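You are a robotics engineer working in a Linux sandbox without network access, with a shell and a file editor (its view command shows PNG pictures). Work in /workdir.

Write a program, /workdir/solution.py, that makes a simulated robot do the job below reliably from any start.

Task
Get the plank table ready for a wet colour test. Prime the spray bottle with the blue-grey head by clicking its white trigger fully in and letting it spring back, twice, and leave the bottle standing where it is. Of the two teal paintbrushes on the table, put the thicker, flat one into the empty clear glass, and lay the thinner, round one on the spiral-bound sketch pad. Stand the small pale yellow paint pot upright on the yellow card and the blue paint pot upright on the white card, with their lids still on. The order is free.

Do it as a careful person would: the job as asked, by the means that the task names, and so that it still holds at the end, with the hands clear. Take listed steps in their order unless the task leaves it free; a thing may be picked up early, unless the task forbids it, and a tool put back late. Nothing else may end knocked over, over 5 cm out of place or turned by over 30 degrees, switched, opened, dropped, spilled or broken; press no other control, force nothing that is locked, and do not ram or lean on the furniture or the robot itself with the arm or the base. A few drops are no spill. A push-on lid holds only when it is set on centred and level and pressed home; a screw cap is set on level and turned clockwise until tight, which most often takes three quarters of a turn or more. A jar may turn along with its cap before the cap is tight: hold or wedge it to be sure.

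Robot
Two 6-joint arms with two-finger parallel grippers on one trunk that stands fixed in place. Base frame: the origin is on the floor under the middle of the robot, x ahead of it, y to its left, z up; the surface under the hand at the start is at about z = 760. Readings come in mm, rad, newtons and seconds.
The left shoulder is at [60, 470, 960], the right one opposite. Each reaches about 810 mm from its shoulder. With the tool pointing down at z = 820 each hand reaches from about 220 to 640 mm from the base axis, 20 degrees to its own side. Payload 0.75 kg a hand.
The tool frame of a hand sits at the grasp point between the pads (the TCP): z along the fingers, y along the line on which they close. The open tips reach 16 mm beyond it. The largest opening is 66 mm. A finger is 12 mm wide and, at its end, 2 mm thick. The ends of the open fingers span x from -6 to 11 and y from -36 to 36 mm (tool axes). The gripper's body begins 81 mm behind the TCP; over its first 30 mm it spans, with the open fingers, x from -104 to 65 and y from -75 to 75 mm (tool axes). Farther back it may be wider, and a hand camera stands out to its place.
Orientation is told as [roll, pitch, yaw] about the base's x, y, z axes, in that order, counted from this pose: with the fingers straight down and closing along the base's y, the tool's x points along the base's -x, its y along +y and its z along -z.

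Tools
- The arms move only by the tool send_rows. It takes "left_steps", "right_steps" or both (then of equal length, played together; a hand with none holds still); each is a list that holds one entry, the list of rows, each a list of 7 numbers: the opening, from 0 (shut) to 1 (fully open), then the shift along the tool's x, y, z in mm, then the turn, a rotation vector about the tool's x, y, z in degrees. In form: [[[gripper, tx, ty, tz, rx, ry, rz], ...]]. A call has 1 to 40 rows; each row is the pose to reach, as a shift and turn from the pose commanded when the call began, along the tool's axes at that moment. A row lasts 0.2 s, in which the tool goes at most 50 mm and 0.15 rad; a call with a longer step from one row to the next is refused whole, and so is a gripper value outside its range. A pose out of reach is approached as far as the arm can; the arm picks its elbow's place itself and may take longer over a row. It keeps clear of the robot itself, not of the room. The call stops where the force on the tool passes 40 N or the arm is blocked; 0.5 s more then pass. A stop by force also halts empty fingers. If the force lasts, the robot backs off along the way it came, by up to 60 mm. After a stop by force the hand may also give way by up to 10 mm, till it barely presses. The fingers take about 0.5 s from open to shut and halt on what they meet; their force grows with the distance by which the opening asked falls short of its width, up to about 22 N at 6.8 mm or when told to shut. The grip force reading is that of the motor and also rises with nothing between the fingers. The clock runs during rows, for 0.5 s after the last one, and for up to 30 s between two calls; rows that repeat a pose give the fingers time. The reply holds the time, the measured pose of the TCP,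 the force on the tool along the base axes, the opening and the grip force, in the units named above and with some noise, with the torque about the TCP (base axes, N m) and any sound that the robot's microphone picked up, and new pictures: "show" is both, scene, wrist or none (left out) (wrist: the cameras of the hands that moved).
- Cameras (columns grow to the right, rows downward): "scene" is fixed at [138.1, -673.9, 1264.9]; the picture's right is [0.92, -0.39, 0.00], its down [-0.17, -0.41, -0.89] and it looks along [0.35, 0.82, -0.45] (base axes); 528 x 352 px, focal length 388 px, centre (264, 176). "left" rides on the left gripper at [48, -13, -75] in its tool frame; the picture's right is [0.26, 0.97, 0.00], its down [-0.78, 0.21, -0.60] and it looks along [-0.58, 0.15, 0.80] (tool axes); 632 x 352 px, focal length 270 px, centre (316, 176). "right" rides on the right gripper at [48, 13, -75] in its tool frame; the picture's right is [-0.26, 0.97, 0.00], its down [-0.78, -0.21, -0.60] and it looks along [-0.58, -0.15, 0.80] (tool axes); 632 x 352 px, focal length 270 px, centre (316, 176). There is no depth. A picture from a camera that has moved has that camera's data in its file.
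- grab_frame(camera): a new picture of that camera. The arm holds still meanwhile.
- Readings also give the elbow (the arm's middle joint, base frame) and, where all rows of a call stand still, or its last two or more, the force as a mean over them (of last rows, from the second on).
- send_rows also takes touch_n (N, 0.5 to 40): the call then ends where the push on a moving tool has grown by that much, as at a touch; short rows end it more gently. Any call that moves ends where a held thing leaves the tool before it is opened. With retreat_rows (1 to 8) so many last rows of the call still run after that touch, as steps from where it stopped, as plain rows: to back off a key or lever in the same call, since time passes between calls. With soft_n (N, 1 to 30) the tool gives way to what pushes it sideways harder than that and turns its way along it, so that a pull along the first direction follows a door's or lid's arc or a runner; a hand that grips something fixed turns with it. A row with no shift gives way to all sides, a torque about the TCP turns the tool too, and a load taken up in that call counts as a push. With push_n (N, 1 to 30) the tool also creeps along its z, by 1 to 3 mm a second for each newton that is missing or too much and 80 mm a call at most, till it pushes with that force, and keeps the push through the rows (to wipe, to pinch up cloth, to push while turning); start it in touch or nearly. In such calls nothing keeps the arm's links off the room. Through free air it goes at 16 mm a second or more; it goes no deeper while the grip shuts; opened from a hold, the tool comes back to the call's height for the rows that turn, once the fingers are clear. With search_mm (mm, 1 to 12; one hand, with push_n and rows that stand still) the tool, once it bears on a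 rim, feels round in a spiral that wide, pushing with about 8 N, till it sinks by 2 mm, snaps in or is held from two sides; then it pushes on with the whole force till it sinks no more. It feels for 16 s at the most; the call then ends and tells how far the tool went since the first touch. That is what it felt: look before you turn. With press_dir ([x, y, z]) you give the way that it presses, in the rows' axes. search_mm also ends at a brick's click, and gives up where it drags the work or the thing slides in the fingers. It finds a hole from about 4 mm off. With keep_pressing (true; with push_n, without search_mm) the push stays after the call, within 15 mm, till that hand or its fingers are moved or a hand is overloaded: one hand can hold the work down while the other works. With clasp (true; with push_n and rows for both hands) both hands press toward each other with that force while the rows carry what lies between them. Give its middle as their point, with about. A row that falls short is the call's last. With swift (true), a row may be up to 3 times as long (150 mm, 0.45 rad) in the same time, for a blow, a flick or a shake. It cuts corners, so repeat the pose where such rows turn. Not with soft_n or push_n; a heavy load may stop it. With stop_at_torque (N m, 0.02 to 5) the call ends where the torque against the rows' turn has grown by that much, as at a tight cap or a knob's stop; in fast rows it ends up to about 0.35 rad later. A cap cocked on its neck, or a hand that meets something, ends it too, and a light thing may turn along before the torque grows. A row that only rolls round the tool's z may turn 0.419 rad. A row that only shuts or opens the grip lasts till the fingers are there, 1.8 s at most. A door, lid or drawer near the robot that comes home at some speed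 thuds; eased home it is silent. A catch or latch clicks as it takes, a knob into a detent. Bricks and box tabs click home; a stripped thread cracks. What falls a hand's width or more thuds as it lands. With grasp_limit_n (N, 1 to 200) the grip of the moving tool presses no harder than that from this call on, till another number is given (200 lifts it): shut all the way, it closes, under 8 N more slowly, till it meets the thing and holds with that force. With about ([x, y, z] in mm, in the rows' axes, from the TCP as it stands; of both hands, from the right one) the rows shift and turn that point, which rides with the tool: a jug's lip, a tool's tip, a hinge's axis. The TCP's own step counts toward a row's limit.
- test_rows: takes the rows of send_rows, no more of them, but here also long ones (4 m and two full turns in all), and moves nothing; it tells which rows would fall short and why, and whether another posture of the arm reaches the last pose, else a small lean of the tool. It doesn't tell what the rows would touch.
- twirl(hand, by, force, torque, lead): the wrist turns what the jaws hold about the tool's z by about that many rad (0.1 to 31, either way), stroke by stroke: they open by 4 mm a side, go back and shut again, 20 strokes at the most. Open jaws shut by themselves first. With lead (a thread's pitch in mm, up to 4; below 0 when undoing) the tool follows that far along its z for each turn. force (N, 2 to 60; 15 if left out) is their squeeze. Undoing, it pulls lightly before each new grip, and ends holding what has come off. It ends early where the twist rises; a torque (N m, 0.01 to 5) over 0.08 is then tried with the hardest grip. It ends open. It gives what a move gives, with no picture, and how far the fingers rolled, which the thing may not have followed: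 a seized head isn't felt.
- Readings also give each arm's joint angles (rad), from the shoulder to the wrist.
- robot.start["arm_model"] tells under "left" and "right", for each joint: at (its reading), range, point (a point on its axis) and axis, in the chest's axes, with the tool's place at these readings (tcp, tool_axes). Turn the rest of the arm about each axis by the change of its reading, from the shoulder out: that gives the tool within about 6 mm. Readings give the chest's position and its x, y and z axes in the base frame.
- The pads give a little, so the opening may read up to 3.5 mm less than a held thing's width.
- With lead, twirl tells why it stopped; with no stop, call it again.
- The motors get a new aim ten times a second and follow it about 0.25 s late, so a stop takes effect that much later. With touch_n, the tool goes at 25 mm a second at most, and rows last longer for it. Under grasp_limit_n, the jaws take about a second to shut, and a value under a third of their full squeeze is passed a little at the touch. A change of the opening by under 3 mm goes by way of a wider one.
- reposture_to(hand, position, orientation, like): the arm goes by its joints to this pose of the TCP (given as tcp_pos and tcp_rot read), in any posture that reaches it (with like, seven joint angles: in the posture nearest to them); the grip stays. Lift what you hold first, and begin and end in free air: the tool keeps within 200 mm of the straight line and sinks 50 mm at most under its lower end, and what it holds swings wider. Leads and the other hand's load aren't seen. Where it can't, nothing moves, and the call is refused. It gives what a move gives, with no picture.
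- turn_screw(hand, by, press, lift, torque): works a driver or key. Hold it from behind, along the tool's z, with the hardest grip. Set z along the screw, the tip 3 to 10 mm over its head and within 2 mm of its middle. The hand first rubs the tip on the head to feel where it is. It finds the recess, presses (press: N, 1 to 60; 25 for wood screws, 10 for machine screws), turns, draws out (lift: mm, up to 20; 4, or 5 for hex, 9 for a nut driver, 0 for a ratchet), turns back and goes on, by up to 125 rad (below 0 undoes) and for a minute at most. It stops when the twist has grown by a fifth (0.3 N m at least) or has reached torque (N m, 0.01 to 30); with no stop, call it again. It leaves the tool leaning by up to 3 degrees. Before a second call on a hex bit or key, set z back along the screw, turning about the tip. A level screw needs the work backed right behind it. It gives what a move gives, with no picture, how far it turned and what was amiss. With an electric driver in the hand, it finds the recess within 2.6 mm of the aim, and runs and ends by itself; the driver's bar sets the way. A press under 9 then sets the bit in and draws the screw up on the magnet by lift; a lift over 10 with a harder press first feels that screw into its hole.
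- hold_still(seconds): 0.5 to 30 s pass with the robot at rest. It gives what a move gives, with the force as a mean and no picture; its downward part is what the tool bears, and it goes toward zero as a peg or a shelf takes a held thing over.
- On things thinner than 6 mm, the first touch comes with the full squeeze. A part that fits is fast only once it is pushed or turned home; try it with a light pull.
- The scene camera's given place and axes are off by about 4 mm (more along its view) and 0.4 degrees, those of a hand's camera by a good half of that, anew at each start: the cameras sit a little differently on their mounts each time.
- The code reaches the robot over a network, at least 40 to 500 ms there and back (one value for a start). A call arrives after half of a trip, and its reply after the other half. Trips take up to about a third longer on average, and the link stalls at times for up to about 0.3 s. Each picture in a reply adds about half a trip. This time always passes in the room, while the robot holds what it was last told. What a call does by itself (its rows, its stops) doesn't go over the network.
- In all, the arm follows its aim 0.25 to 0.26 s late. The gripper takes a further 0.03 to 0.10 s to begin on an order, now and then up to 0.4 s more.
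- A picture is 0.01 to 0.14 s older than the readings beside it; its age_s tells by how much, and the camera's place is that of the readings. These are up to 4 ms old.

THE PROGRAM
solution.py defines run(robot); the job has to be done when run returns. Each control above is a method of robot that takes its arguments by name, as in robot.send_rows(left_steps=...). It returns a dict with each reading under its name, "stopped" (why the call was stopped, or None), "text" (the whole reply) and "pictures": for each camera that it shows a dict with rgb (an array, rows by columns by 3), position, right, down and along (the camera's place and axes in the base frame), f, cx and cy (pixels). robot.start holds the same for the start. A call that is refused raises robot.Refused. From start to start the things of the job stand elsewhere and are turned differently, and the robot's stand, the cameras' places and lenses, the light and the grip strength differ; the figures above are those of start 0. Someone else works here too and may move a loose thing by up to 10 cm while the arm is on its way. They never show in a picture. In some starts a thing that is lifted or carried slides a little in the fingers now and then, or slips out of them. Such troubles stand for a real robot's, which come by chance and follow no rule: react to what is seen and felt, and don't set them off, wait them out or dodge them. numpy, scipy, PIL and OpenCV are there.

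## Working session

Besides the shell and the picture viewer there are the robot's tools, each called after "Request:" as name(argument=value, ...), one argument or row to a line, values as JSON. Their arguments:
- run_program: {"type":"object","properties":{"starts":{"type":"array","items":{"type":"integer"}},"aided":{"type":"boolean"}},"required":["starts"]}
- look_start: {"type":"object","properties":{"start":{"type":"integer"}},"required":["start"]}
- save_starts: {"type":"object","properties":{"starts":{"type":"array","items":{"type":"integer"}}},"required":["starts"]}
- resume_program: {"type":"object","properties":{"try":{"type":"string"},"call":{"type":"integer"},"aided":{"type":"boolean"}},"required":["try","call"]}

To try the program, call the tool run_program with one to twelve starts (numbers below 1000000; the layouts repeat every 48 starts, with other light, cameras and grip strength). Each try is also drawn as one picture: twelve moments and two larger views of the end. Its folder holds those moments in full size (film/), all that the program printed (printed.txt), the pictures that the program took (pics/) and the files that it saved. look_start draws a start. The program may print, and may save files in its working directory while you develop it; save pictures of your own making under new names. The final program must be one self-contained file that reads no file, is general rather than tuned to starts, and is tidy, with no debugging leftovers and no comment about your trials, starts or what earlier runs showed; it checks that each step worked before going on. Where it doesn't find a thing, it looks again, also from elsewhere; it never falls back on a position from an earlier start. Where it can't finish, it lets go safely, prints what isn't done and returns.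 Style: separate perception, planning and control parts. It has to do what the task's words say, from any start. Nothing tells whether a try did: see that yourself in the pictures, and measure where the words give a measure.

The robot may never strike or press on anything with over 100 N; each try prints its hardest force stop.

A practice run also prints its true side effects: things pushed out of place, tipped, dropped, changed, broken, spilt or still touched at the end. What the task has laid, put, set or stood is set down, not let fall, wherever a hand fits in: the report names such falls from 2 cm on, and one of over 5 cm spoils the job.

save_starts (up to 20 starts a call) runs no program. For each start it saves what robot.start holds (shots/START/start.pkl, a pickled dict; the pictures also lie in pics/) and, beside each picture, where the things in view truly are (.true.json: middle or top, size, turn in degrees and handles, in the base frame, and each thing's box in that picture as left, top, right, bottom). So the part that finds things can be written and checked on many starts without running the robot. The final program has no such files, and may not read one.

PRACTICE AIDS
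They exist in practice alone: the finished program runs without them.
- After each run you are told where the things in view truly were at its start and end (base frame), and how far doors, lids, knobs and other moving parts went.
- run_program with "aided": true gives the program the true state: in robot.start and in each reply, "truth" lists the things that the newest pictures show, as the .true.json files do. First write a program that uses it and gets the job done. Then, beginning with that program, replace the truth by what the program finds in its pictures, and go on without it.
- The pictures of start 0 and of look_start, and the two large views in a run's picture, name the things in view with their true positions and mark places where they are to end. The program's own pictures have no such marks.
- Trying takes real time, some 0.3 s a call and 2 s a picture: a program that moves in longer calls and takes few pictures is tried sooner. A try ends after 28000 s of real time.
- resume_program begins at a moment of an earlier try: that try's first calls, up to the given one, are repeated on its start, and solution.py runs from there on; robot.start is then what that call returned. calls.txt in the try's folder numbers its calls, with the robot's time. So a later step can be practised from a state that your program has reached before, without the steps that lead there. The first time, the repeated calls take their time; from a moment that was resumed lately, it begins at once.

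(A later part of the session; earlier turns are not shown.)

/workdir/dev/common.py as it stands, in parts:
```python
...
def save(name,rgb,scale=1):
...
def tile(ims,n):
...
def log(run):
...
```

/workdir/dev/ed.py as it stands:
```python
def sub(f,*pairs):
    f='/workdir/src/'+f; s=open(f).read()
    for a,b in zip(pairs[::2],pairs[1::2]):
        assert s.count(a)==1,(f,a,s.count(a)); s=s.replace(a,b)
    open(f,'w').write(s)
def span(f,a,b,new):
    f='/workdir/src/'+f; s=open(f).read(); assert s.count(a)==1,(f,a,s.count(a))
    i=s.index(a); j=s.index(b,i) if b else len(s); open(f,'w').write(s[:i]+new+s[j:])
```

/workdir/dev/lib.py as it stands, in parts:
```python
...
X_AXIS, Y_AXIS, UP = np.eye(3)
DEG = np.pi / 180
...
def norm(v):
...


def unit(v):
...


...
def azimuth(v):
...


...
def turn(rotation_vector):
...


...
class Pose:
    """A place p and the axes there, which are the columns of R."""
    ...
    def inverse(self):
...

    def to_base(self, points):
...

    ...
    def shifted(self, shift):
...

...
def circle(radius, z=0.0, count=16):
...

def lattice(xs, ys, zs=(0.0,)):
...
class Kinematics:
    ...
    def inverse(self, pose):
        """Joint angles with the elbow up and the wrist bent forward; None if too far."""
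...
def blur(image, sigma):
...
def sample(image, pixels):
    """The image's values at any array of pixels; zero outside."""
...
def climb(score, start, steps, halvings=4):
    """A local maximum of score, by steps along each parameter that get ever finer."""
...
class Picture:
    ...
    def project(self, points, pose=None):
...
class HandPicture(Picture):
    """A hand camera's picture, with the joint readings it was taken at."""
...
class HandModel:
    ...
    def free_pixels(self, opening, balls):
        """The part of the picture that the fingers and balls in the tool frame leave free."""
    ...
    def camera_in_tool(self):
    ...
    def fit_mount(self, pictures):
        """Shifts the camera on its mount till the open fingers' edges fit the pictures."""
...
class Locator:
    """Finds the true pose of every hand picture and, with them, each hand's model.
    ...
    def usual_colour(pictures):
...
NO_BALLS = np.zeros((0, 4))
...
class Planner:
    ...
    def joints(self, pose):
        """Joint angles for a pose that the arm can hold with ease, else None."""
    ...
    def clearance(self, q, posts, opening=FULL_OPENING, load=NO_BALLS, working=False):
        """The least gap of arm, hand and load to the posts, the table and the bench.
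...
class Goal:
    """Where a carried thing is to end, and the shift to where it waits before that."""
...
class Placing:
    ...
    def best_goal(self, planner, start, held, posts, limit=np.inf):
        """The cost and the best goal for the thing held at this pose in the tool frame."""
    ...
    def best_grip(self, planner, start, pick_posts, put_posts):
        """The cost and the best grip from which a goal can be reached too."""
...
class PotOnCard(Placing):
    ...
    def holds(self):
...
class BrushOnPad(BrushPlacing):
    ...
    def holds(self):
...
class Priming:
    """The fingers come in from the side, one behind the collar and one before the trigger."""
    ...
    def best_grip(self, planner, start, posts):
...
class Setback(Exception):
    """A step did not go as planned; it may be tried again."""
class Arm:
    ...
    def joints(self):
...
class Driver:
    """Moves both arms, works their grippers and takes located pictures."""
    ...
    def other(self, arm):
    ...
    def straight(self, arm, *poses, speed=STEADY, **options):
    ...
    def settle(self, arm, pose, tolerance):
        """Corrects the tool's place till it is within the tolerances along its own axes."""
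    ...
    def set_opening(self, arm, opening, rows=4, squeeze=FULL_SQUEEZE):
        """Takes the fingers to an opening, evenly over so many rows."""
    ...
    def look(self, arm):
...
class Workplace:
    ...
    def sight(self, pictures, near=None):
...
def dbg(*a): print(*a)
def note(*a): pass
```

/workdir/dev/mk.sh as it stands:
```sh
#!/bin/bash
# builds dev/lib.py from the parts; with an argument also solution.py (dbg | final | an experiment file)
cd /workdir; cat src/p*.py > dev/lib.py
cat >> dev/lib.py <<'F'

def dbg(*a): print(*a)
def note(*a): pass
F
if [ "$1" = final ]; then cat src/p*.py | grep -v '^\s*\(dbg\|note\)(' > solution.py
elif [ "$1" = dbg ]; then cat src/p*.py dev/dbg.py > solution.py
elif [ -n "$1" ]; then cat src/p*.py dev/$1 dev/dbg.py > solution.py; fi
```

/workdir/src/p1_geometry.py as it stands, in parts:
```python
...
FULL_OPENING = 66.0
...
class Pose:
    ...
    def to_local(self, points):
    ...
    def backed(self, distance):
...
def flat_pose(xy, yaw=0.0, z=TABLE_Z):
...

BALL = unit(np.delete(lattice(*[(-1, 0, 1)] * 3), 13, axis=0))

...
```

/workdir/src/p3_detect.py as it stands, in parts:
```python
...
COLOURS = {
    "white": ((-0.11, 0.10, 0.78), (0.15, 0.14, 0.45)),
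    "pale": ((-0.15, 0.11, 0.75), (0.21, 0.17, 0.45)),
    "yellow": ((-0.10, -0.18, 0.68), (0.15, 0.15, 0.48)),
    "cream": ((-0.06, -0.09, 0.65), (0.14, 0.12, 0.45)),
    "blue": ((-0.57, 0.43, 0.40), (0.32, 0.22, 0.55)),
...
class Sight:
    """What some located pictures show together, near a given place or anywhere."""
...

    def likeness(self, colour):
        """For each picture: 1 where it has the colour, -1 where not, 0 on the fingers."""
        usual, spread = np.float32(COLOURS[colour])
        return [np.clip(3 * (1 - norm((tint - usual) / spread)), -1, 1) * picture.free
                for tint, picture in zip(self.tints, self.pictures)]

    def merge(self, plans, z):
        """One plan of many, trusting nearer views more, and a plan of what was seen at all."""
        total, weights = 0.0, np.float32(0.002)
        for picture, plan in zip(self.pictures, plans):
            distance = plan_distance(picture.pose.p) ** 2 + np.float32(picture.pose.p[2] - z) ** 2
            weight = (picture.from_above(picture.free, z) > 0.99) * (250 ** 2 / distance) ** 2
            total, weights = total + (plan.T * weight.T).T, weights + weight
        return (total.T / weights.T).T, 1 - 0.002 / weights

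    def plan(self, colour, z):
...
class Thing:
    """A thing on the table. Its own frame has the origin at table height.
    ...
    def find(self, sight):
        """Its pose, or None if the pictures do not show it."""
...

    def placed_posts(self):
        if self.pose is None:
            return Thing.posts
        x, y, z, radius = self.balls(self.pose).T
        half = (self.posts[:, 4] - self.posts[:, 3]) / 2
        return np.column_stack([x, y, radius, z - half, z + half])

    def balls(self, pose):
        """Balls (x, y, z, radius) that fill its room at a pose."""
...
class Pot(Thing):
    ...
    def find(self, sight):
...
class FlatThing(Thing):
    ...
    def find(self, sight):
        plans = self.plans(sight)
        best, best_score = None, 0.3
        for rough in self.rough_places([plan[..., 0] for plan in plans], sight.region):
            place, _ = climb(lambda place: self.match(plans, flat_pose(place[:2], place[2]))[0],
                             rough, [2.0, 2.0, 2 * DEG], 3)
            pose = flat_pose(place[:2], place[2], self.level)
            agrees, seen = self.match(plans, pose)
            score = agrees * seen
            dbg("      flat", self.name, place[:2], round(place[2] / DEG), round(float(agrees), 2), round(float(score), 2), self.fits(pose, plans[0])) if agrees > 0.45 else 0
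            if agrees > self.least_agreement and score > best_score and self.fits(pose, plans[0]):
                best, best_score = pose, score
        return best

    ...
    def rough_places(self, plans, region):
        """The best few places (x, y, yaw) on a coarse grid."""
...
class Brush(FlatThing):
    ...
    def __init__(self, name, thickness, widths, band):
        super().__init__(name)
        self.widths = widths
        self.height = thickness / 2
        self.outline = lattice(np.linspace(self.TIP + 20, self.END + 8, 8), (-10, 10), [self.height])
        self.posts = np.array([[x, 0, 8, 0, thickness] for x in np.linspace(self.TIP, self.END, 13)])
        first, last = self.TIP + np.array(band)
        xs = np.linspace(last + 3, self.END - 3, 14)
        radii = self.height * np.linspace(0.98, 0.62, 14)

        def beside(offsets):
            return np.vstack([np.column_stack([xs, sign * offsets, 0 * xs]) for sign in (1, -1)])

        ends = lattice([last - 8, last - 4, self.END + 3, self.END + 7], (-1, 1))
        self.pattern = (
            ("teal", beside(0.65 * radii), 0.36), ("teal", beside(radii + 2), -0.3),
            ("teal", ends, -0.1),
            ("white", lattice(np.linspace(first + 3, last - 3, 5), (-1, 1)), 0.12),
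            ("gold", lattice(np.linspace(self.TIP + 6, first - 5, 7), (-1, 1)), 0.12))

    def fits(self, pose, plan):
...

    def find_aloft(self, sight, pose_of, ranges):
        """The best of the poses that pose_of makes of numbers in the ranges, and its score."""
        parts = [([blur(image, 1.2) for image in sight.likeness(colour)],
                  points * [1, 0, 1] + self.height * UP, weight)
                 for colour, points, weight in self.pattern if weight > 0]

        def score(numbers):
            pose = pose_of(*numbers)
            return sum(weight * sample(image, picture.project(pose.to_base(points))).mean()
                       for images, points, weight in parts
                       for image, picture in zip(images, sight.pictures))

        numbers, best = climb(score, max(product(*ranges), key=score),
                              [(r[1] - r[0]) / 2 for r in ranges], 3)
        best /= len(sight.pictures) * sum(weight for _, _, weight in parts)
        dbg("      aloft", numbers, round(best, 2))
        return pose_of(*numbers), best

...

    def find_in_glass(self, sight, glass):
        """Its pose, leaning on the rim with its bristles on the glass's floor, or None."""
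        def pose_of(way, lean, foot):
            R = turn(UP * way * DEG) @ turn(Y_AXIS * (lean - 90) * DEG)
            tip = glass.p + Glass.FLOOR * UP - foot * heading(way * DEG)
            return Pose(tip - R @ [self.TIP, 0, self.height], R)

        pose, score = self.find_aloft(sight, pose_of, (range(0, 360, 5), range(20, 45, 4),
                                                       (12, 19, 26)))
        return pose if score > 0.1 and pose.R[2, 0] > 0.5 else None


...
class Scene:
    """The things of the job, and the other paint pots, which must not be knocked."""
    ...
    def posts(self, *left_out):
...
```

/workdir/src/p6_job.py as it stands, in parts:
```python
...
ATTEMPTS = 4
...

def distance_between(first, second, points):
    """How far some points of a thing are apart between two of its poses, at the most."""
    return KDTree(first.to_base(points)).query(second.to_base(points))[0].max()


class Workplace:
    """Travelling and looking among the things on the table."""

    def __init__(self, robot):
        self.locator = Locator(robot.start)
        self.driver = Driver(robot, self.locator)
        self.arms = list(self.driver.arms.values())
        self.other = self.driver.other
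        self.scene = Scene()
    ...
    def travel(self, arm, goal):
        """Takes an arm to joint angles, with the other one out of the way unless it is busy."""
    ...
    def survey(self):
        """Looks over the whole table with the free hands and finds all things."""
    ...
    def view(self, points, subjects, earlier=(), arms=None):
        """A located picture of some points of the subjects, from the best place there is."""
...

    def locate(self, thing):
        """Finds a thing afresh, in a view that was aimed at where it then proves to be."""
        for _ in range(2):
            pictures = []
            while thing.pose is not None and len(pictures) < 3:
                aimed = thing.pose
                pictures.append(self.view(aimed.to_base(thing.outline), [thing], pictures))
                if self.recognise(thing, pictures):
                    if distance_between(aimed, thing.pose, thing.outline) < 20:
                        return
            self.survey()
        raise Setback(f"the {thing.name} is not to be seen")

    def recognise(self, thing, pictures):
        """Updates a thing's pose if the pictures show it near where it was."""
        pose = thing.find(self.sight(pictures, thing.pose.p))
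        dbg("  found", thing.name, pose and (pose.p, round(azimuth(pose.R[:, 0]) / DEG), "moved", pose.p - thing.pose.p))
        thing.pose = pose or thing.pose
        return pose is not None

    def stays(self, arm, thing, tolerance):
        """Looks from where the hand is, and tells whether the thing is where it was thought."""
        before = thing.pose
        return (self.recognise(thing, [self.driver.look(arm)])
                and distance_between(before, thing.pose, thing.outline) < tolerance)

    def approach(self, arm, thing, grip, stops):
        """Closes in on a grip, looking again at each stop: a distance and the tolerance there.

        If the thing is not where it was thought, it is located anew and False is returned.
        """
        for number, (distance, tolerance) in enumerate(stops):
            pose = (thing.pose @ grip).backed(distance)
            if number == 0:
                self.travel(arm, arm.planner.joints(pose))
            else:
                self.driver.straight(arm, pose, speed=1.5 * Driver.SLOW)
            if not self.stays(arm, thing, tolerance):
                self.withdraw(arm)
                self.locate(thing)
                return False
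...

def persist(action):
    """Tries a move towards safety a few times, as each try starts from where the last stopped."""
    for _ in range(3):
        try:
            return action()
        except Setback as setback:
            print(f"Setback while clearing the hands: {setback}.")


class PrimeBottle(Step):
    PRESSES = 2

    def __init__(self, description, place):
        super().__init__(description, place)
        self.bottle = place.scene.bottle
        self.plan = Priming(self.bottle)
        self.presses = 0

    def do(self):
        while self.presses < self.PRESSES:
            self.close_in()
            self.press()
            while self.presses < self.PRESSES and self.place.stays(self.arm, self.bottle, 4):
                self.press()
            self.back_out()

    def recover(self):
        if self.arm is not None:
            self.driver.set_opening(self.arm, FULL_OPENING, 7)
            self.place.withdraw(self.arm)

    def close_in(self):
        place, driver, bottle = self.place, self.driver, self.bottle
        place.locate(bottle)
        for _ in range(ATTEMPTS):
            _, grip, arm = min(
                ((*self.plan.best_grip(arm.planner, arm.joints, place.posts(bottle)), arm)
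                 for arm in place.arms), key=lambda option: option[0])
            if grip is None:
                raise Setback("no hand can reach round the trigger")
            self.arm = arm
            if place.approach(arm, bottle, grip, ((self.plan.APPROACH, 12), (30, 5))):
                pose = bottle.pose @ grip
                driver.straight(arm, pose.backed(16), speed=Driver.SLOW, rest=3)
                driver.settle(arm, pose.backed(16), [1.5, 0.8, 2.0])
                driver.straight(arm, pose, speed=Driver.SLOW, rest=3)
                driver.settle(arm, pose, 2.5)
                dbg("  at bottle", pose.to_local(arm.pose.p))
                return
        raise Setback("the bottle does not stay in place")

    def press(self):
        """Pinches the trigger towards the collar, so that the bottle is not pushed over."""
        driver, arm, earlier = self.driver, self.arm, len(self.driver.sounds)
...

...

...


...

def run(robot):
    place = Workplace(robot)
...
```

View /workdir/dev/out/a.png

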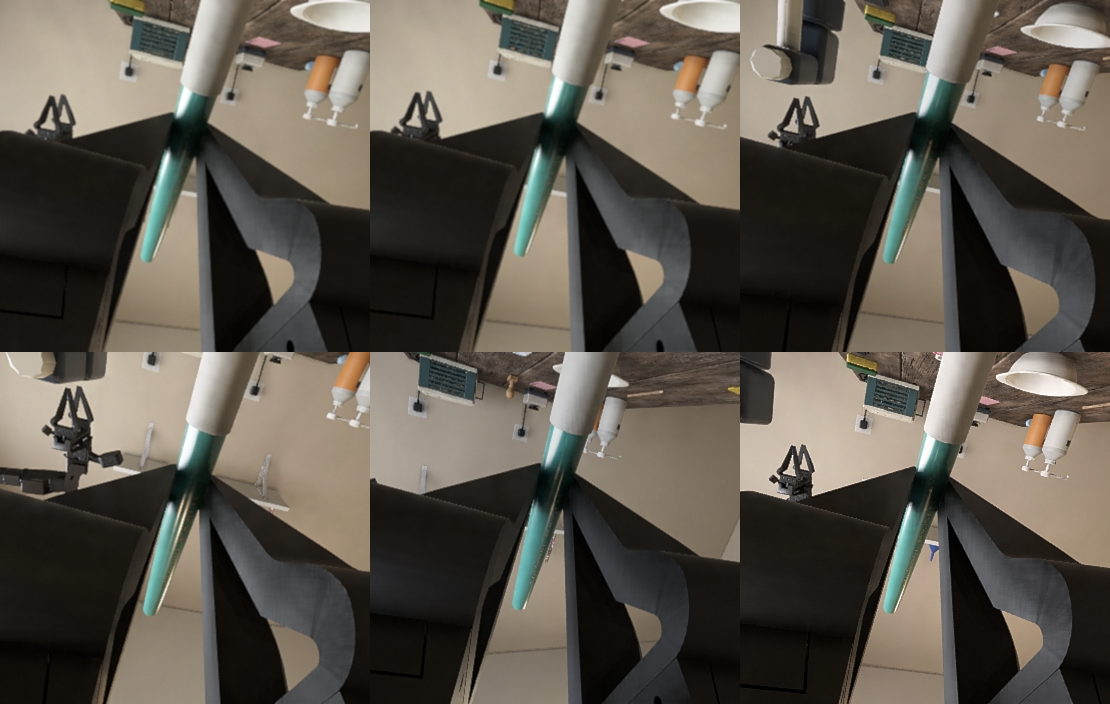

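```bash
cd /workdir; cat > dev/e1.py <<'E'
import sys; sys.path.insert(0,'dev')
from ed import *
f='p3_detect.py'
span(f,'    def likeness(self, colour):','    def merge(','''    def likeness(self, colour, masked=True):
        """For each picture: 1 where it has the colour, -1 where not, 0 on the hands if masked."""
        usual, spread = np.float32(COLOURS[colour])
        return [np.clip(3 * (1 - norm((tint - usual) / spread)), -1, 1) * (picture.free | (not masked))
                for tint, picture in zip(self.tints, self.pictures)]

''')
sub(f,'''        for rough in self.rough_places([plan[..., 0] for plan in plans], sight.region):
''','''        last = [[*self.pose.p[:2], azimuth(self.pose.R[:, 0])]] if self.pose else []
        for rough in last + self.rough_places([plan[..., 0] for plan in plans], sight.region):
''')
span(f,'    def find_aloft(self','    def find_in_glass','''    def find_aloft(self, sight, pose_of, ranges, masked=True, doubt=0.0):
        """The best of the poses that pose_of makes of numbers in the ranges, and its score.

        doubt is what a unit of each number costs.
        """
        parts = [([blur(image, 1.2) for image in sight.likeness(colour, masked)],
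                  points * [1, 0, 1] + self.height * UP, weight)
                 for colour, points, weight in self.along_axis]

        def score(numbers):
            pose = pose_of(*numbers)
            return np.sum(
                [weight * sample(image, picture.project(pose.to_base(points))).mean()
                 for images, points, weight in parts
                 for image, picture in zip(images, sight.pictures)]
            ) / len(sight.pictures) - np.sum(doubt * np.abs(numbers))

        numbers, best = climb(score, max(product(*ranges), key=score),
                              [(r[1] - r[0]) / 2 for r in ranges], 3)
        dbg("      aloft", numbers, round(best, 2))
        return pose_of(*numbers), best

    def find_in_hand(self, sight, held):
        """Its pose in the tool frame, from the holding hand's picture, or None.

        It may have slid along itself and swung between the pads.
        """
        picture = sight.pictures[0]
        tool = picture.pose @ picture.model.camera_in_tool().inverse()
        pinch = Pose(np.array([2.5, 0, 10]), held.R)

        def pose_of(slide, swing):
            swung = pinch @ Pose(np.zeros(3), turn(Y_AXIS * swing * DEG))
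            return tool @ swung @ (pinch.inverse() @ held).shifted(slide * X_AXIS)

        pose, score = self.find_aloft(sight, pose_of, (range(-42, 43, 3), range(-60, 61, 3)),
                                      masked=False, doubt=0.001)
        return tool.inverse() @ pose if score > 0.15 else None

''')
sub(f,'''        ends = lattice([last - 8, last - 4, self.END + 3, self.END + 7], (-1, 1))
        self.pattern = (
            ("teal", beside(0.65 * radii), 0.36), ("teal", beside(radii + 2), -0.3),
            ("teal", ends, -0.1),
            ("white", lattice(np.linspace(first + 3, last - 3, 5), (-1, 1)), 0.12),
            ("gold", lattice(np.linspace(self.TIP + 6, first - 5, 7), (-1, 1)), 0.12))
''','''        ends = lattice([last - 8, last - 4, self.END + 3, self.END + 7], (-1, 1))
        self.along_axis = (
            ("teal", beside(0.65 * radii), 0.36), ("teal", ends, -0.1),
            ("white", lattice(np.linspace(first + 3, last - 3, 5), (-1, 1)), 0.12),
            ("gold", lattice(np.linspace(self.TIP + 6, first - 5, 7), (-1, 1)), 0.12))
        self.pattern = (*self.along_axis, ("teal", beside(radii + 2), -0.3))
''','''        return pose if score > 0.1 and pose.R[2, 0] > 0.5 else None''','''        return pose if score > 0.2 and pose.R[2, 0] > 0.5 else None''')
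E
python dev/e1.py; dev/mk.sh; cat > dev/t1.py <<'E'
import sys; sys.path.insert(0,'dev')
from common import *; import lib; from lib import *
b=Scene().flat_brush; ims=[]
for run,cs in (('009_start0',(144,205)),('009_start1',(255,262)),('009_start3',(125,)),('009_start5',(179,))):
    L,N=log(run); loc=Locator(L[0][2]); m=loc.models['left']
    shots={n[0]:n for n in N if n[1]=='shot' and n[2]=='left'}
    P=[HandPicture(L[c][2]['pictures']['left'],m,n[5],m.free_pixels(n[3],n[4])) for c,n in list(shots.items())[:6]]
    m.fit_mount(P); wc=loc.usual_colour(P)
    for c in cs:
        while c not in shots: c-=1
        n=shots[c]; p=HandPicture(L[c][2]['pictures']['left'],m,n[5],m.free_pixels(n[3],n[4])); p.wood_colour=wc
        B=n[4][:13,:3]; x=unit(B[-1]-B[0]); y=np.array([0,1.,0])*np.sign(x[0]*-1); z=np.cross(x,y)
        if z[2]>0: y=-y; z=-z
        R=np.column_stack([x,y,z]); held=Pose(B[0]-R@[b.TIP,0,b.height],R)
        s=Sight([p],loc.table); f=b.find_in_hand(s,held)
        im=p.rgb.copy(); tool=p.pose@m.camera_in_tool().inverse()
        for pose,col in ((held,(255,0,0)),(f,(0,0,255))):
            if pose is None: continue
            for q in p.project((tool@pose).to_base(lattice([-36,59],[0],[7]))): cv2.circle(im,tuple(int(v) for v in q),3,col,1)
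        t=np.uint8(s.likeness('teal',False)[0]*127+128)
        ims+= [im[:290,230:410],np.dstack([t,t,np.uint8(s.likeness('white',False)[0]*127+128)])[:290,230:410]]
save('a',tile(ims,6))
E
python dev/t1.py
```

```text
      aloft [2.8 0.4] 0.32
      aloft [-0.6 -0.9] 0.3
      aloft [-2.1 -1.3] 0.27
      aloft [ 20.8 -12. ] 0.28
      aloft [3.  0.4] 0.37
      aloft [ 1.1 -0.4] 0.37
```

View /workdir/dev/out/a.png

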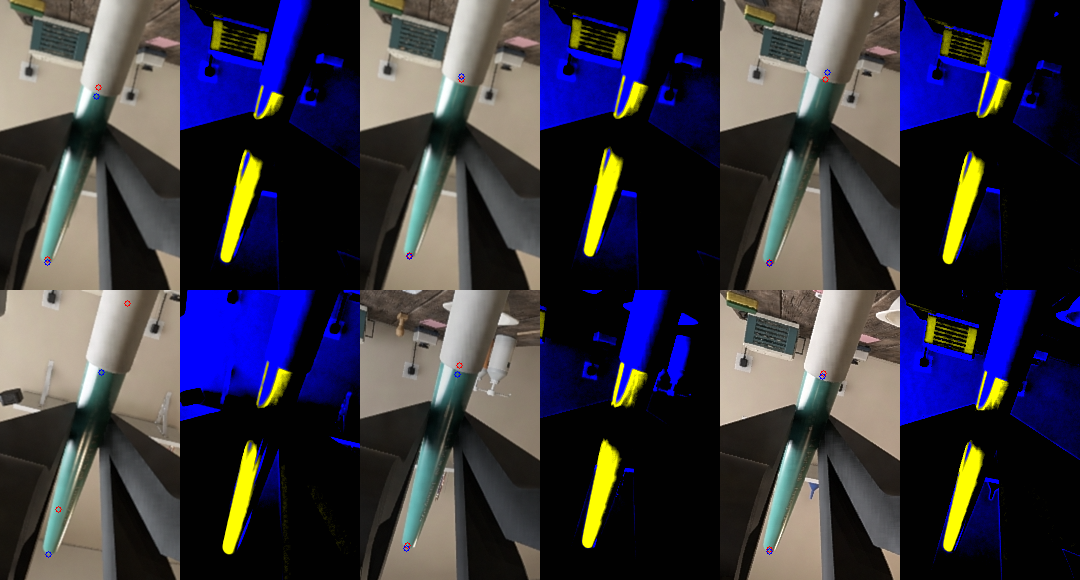

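```bash
cd /workdir; cat > dev/e1.py <<'E'
import sys; sys.path.insert(0,'dev')
from ed import *
sub('p3_detect.py','range(-60, 61, 3))','range(-90, 91, 3))')
f='p6_job.py'
span(f,'    def locate(self, thing):','def persist(action):','''    def locate(self, thing):
        """Finds a thing afresh, in a view that was aimed at where it then proves to be.

        Tells whether that is where it had been thought.
        """
        before = thing.pose
        for _ in range(2):
            pictures = []
            while thing.pose is not None and len(pictures) < 3:
                aimed = thing.pose
                pictures.append(self.view(aimed.to_base(thing.outline), [thing], pictures))
                if self.recognise(thing, pictures) and thing.shift_since(aimed) < 20:
                    return before is not None and thing.shift_since(before) < 6
            self.survey()
        raise Setback(f"the {thing.name} is not to be seen")

    def recognise(self, thing, pictures):
        """Updates a thing's pose if the pictures show it near where it was."""
        pose = thing.find(self.sight(pictures, thing.pose.p))
        dbg("  found", thing.name, pose and (pose.p, round(azimuth(pose.R[:, 0]) / DEG), "moved", pose.p - thing.pose.p))
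        thing.pose = pose or thing.pose
        return pose is not None

    def stays(self, arm, thing, tolerance, if_unseen=False):
        """Looks from where the hand is, and tells whether the thing is where it was thought."""
        before = thing.pose
        if not self.recognise(thing, [self.driver.look(arm)]):
            return if_unseen
        return thing.shift_since(before) < tolerance

    def approach(self, thing, best_grip, stops):
        """Closes in on a thing with the arm whose grip is best, and returns both.

        The hand looks again at each stop, which is a distance and the tolerance there. Glare
        may hide the thing from there; it is then enough that a better view has confirmed it.
        """
        confirmed = False
        for _ in range(ATTEMPTS):
            cost, grip, arm = min(((*best_grip(arm), arm) for arm in self.arms),
                                  key=lambda option: option[0])
            if cost == np.inf:
                raise Setback(f"no hand can work on the {thing.name}")
            dbg("approach", thing.name, arm.hand, round(cost, 1))
            self.travel(arm, arm.planner.joints((thing.pose @ grip).backed(stops[0][0])))
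            for number, (distance, tolerance) in enumerate(stops):
                if number:
                    self.driver.straight(arm, (thing.pose @ grip).backed(distance),
                                         speed=1.5 * Driver.SLOW)
                if not self.stays(arm, thing, tolerance, if_unseen=confirmed):
                    break
            else:
                return arm, grip
            self.withdraw(arm)
            confirmed = self.locate(thing)
        raise Setback(f"the {thing.name} does not stay in place")

    def withdraw(self, arm):
        """Backs the empty fingers out from between the things, and opens them."""
        for distance in (60, 35):
            if arm.planner.clearance(arm.joints, self.posts(), arm.opening) > 40:
                break
            q = arm.planner.joints(arm.pose.backed(distance))
            if q is not None and arm.planner.clearance(q, Thing.posts, working=True) > 0:
                self.driver.straight(arm, arm.pose.backed(distance))
        if arm.grip < 1:
            self.driver.set_opening(arm, FULL_OPENING)

    def clear_hands(self):
        for arm in self.arms:
            if arm.grip < 1:
                self.driver.set_opening(arm, arm.opening + 20, 7)
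            self.withdraw(arm)


class Step:
    """A part of the job. do and check raise Setback where something goes wrong."""

    def __init__(self, description, place):
        self.description = description
        self.place, self.driver = place, place.driver

    def do(self):
        raise NotImplementedError

    def check(self):
        """Looks, and tells whether the step is done."""
        raise NotImplementedError

    def recover(self):
        self.place.clear_hands()

    def is_done(self):
        try:
            return self.check()
        except Setback as setback:
            print(f"Cannot check the step to {self.description}: {setback}.")
            return False

    def attempt(self):
        for _ in range(ATTEMPTS):
            dbg("=====", self.description)
            try:
                self.do()
            except Setback as setback:
                print(f"Setback in the step to {self.description}: {setback}.")
                dbg("SETBACK", setback)
                persist(self.recover)
            else:
                if self.is_done():
                    return
                dbg("CHECK FAILED")


''')
span(f,'def distance_between','class Workplace','')
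sub('p1_geometry.py','BALL = unit(','''def distance_between(first, second, points):
    """How far some points of a thing are apart between two of its poses, at the most."""
    return KDTree(first.to_base(points)).query(second.to_base(points))[0].max()


BALL = unit(''')
sub('p3_detect.py','''    def placed_posts(self):''','''    def shift_since(self, pose):
        return distance_between(pose, self.pose, self.outline)

    def placed_posts(self):''')
span(f,'class PrimeBottle(Step):','def run(robot):','''class PrimeBottle(Step):
    PRESSES = 2

    def __init__(self, description, place):
        super().__init__(description, place)
        self.bottle = place.scene.bottle
        self.plan = Priming(self.bottle)
        self.presses = 0

    def do(self):
        while self.presses < self.PRESSES:
            arm = self.close_in()
            self.press(arm)
            while self.presses < self.PRESSES and self.place.stays(arm, self.bottle, 7, True):
                self.press(arm)
            self.driver.straight(arm, arm.pose.backed(self.plan.APPROACH), speed=Driver.SLOW)

    def close_in(self):
        place, driver, bottle = self.place, self.driver, self.bottle
        place.locate(bottle)
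        arm, grip = place.approach(
            bottle, lambda arm: self.plan.best_grip(arm.planner, arm.joints, place.posts(bottle)),
            ((self.plan.APPROACH, 12), (30, 5)))
        pose = bottle.pose @ grip
        driver.straight(arm, pose.backed(16), speed=Driver.SLOW, rest=3)
        driver.settle(arm, pose.backed(16), [1.5, 0.8, 2.0])
        driver.straight(arm, pose, speed=Driver.SLOW, rest=3)
        driver.settle(arm, pose, 2.5)
        dbg("  at bottle", pose.to_local(arm.pose.p))
        return arm

    def press(self, arm):
        """Pinches the trigger towards the collar, so that the bottle is not pushed over."""
        driver, earlier = self.driver, len(self.driver.sounds)
        driver.set_opening(arm, 41, 10)
        dbg("  pressed", arm.opening, driver.reply[arm.hand + "_grasp_force"])
        driver.set_opening(arm, FULL_OPENING, 12)
        if "click" not in driver.sounds[earlier:]:
            raise Setback("the trigger did not click")
        self.presses += 1

    def check(self):
        self.place.locate(self.bottle)
        return self.presses >= self.PRESSES


class MoveThing(Step):
    """Picks a thing up and sets it down in its place."""

    def __init__(self, description, place, plan):
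        super().__init__(description, place)
        self.plan, self.thing, self.target = plan, plan.thing, plan.target
        self.arm = self.in_hand = None

    def do(self):
        for thing in (self.thing, self.target):
            if thing.pose is None:
                self.place.locate(thing)
        self.pick()
        self.set_down(self.bring())

    def check(self):
        place = self.place
        if self.thing.pose is None or self.target.pose is None:
            return False
        points = self.target.pose.to_base(self.target.outline)
        picture = place.view(points, [self.thing, self.target])
        for thing in (self.target, self.thing):
            if not place.recognise(thing, [picture]):
                place.locate(thing)
        return self.plan.holds()

    def recover(self):
        """Puts a thing that is still held back where it lay, and looks for one that fell."""
        if self.in_hand is None:
            super().recover()
        elif self.is_held():
            goal = Goal(0.0, self.thing.pose, self.plan.HOVER)
            self.carry_to(goal)
            self.set_down(goal)
        else:
            self.let_go(flat_pose((self.arm.pose @ self.in_hand).p))
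            super().recover()
            self.place.locate(self.thing)

    def pick(self):
        place, driver, plan, thing = self.place, self.driver, self.plan, self.thing
        self.arm, grip = arm, grip = place.approach(
            thing, lambda arm: plan.best_grip(arm.planner, arm.joints, place.posts(thing),
                                              place.posts(thing, self.target)),
            ((plan.APPROACH, 12), (34, 8)))
        pose = thing.pose @ grip
        if plan.opening < FULL_OPENING:
            driver.set_opening(arm, plan.opening)
        driver.straight(arm, pose.backed(5), speed=Driver.SLOW, rest=3)
        driver.settle(arm, pose.backed(5), [2.0, 1.5, 2.0])
        driver.straight(arm, pose, speed=Driver.SLOW, rest=3, touching=True)
        driver.set_opening(arm, 0, 10, plan.squeeze)
        dbg("  grasped", arm.opening, driver.reply[arm.hand + "_grasp_force"], pose.to_local(arm.pose.p))
        if not (self.is_held() and -7 < arm.opening - plan.width < 4):
            raise Setback(f"the fingers did not close on the {thing.name}")
        self.hold(grip.inverse().shifted(-pose.to_local(arm.pose.p) * [1, 0, 1]))
        driver.straight(arm, pose.shifted(plan.HOVER), speed=Driver.SLOW)
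        self.check_hold()

    def hold(self, in_hand):
        self.in_hand = in_hand
        self.arm.load, self.place.held = self.thing.balls(in_hand), self.thing

    def let_go(self, resting):
        self.thing.pose = resting
        self.arm.load, self.place.held, self.in_hand = NO_BALLS, None, None

    def is_held(self):
        return self.arm.opening > 3

    def check_hold(self):
        if not self.is_held():
            raise Setback(f"the {self.thing.name} is not between the fingers")

    def bring(self):
        """Carries the thing to where it waits over its goal, which is returned."""
        arm, place, confirmed = self.arm, self.place, False
        for _ in range(2 * ATTEMPTS):
            _, goal = self.plan.best_goal(arm.planner, arm.joints, self.in_hand,
                                          place.posts(self.target))
            if goal is None:
                raise Setback(f"the {self.target.name} is out of reach")
            self.carry_to(goal)
            if not (confirmed or self.target_stays()):
                confirmed = place.locate(self.target)
            elif self.sits_still():
                return goal
        raise Setback(f"the {self.target.name} does not stay in place")

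    def carry_to(self, goal):
        waiting = (goal.pose @ self.in_hand.inverse()).shifted(goal.waiting)
        self.place.travel(self.arm, self.arm.planner.joints(waiting))
        self.check_hold()

    def target_stays(self):
        return self.target.stays(self.place.sight([self.driver.look(self.arm)]))

    def sits_still(self):
        """Whether the thing sits in the fingers as it did, as far as that matters."""
        return True

    def set_down(self, goal):
        arm, driver = self.arm, self.driver
        pose = goal.pose @ self.in_hand.inverse()
        near = pose.shifted(6 * unit(goal.waiting))
        note("goal", self.thing.name, arm.pose @ self.in_hand, self.target.pose)
        driver.straight(arm, near, speed=1.5 * Driver.SLOW, rest=3)
        driver.settle(arm, near, 2.0)
        driver.straight(arm, pose.shifted(-UP), speed=Driver.SLOW, rest=3, touching=True)
        note("goal", self.thing.name, arm.pose @ self.in_hand, self.target.pose)
        dbg("  set down", arm.pose.p - pose.p, arm.opening)
        self.check_hold()
        driver.set_opening(arm, self.plan.opening, 7, self.plan.squeeze)
        self.let_go(goal.pose)
        driver.straight(arm, arm.pose.backed(self.plan.APPROACH), speed=1.5 * Driver.SLOW)
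        self.place.withdraw(arm)


class LayBrush(MoveThing):
    def let_go(self, resting):
        self.thing.level = resting.p[2]
        super().let_go(resting)


class StandBrush(MoveThing):
    def target_stays(self):
        """The free hand looks at the glass, which the holding one cannot see."""
        place, glass = self.place, self.target
        before, pictures = glass.pose, []
        while len(pictures) < 2:
            pictures.append(place.view(before.to_base(glass.outline), [glass], pictures,
                                       [place.other(self.arm)]))
            if place.recognise(glass, pictures):
                return glass.shift_since(before) < 6
        return False

    def sits_still(self):
        before = self.in_hand
        seen = self.thing.find_in_hand(self.place.sight([self.driver.look(self.arm)]), before)
        if seen is None:
            raise Setback(f"the {self.thing.name} has turned in the fingers")
        self.hold(seen)
        return distance_between(seen, before, self.thing.outline) < 8

    def check(self):
        place, brush, glass = self.place, self.thing, self.target
        if brush.pose is None or glass.pose is None:
            return False
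        pictures = []
        for _ in range(2):
            points = np.vstack([glass.pose.to_base(glass.outline),
                                brush.pose.to_base(brush.outline)])
            pictures.append(place.view(points, [brush, glass], pictures))
        if not place.recognise(glass, pictures):
            place.locate(glass)
        pose = brush.find_in_glass(place.sight(pictures), glass.pose)
        brush.pose = pose or brush.pose
        return pose is not None


''')
E
python dev/e1.py; dev/mk.sh dbg; python -c "import solution"; rm -f dbg.txt
```

```text
(no output)
```

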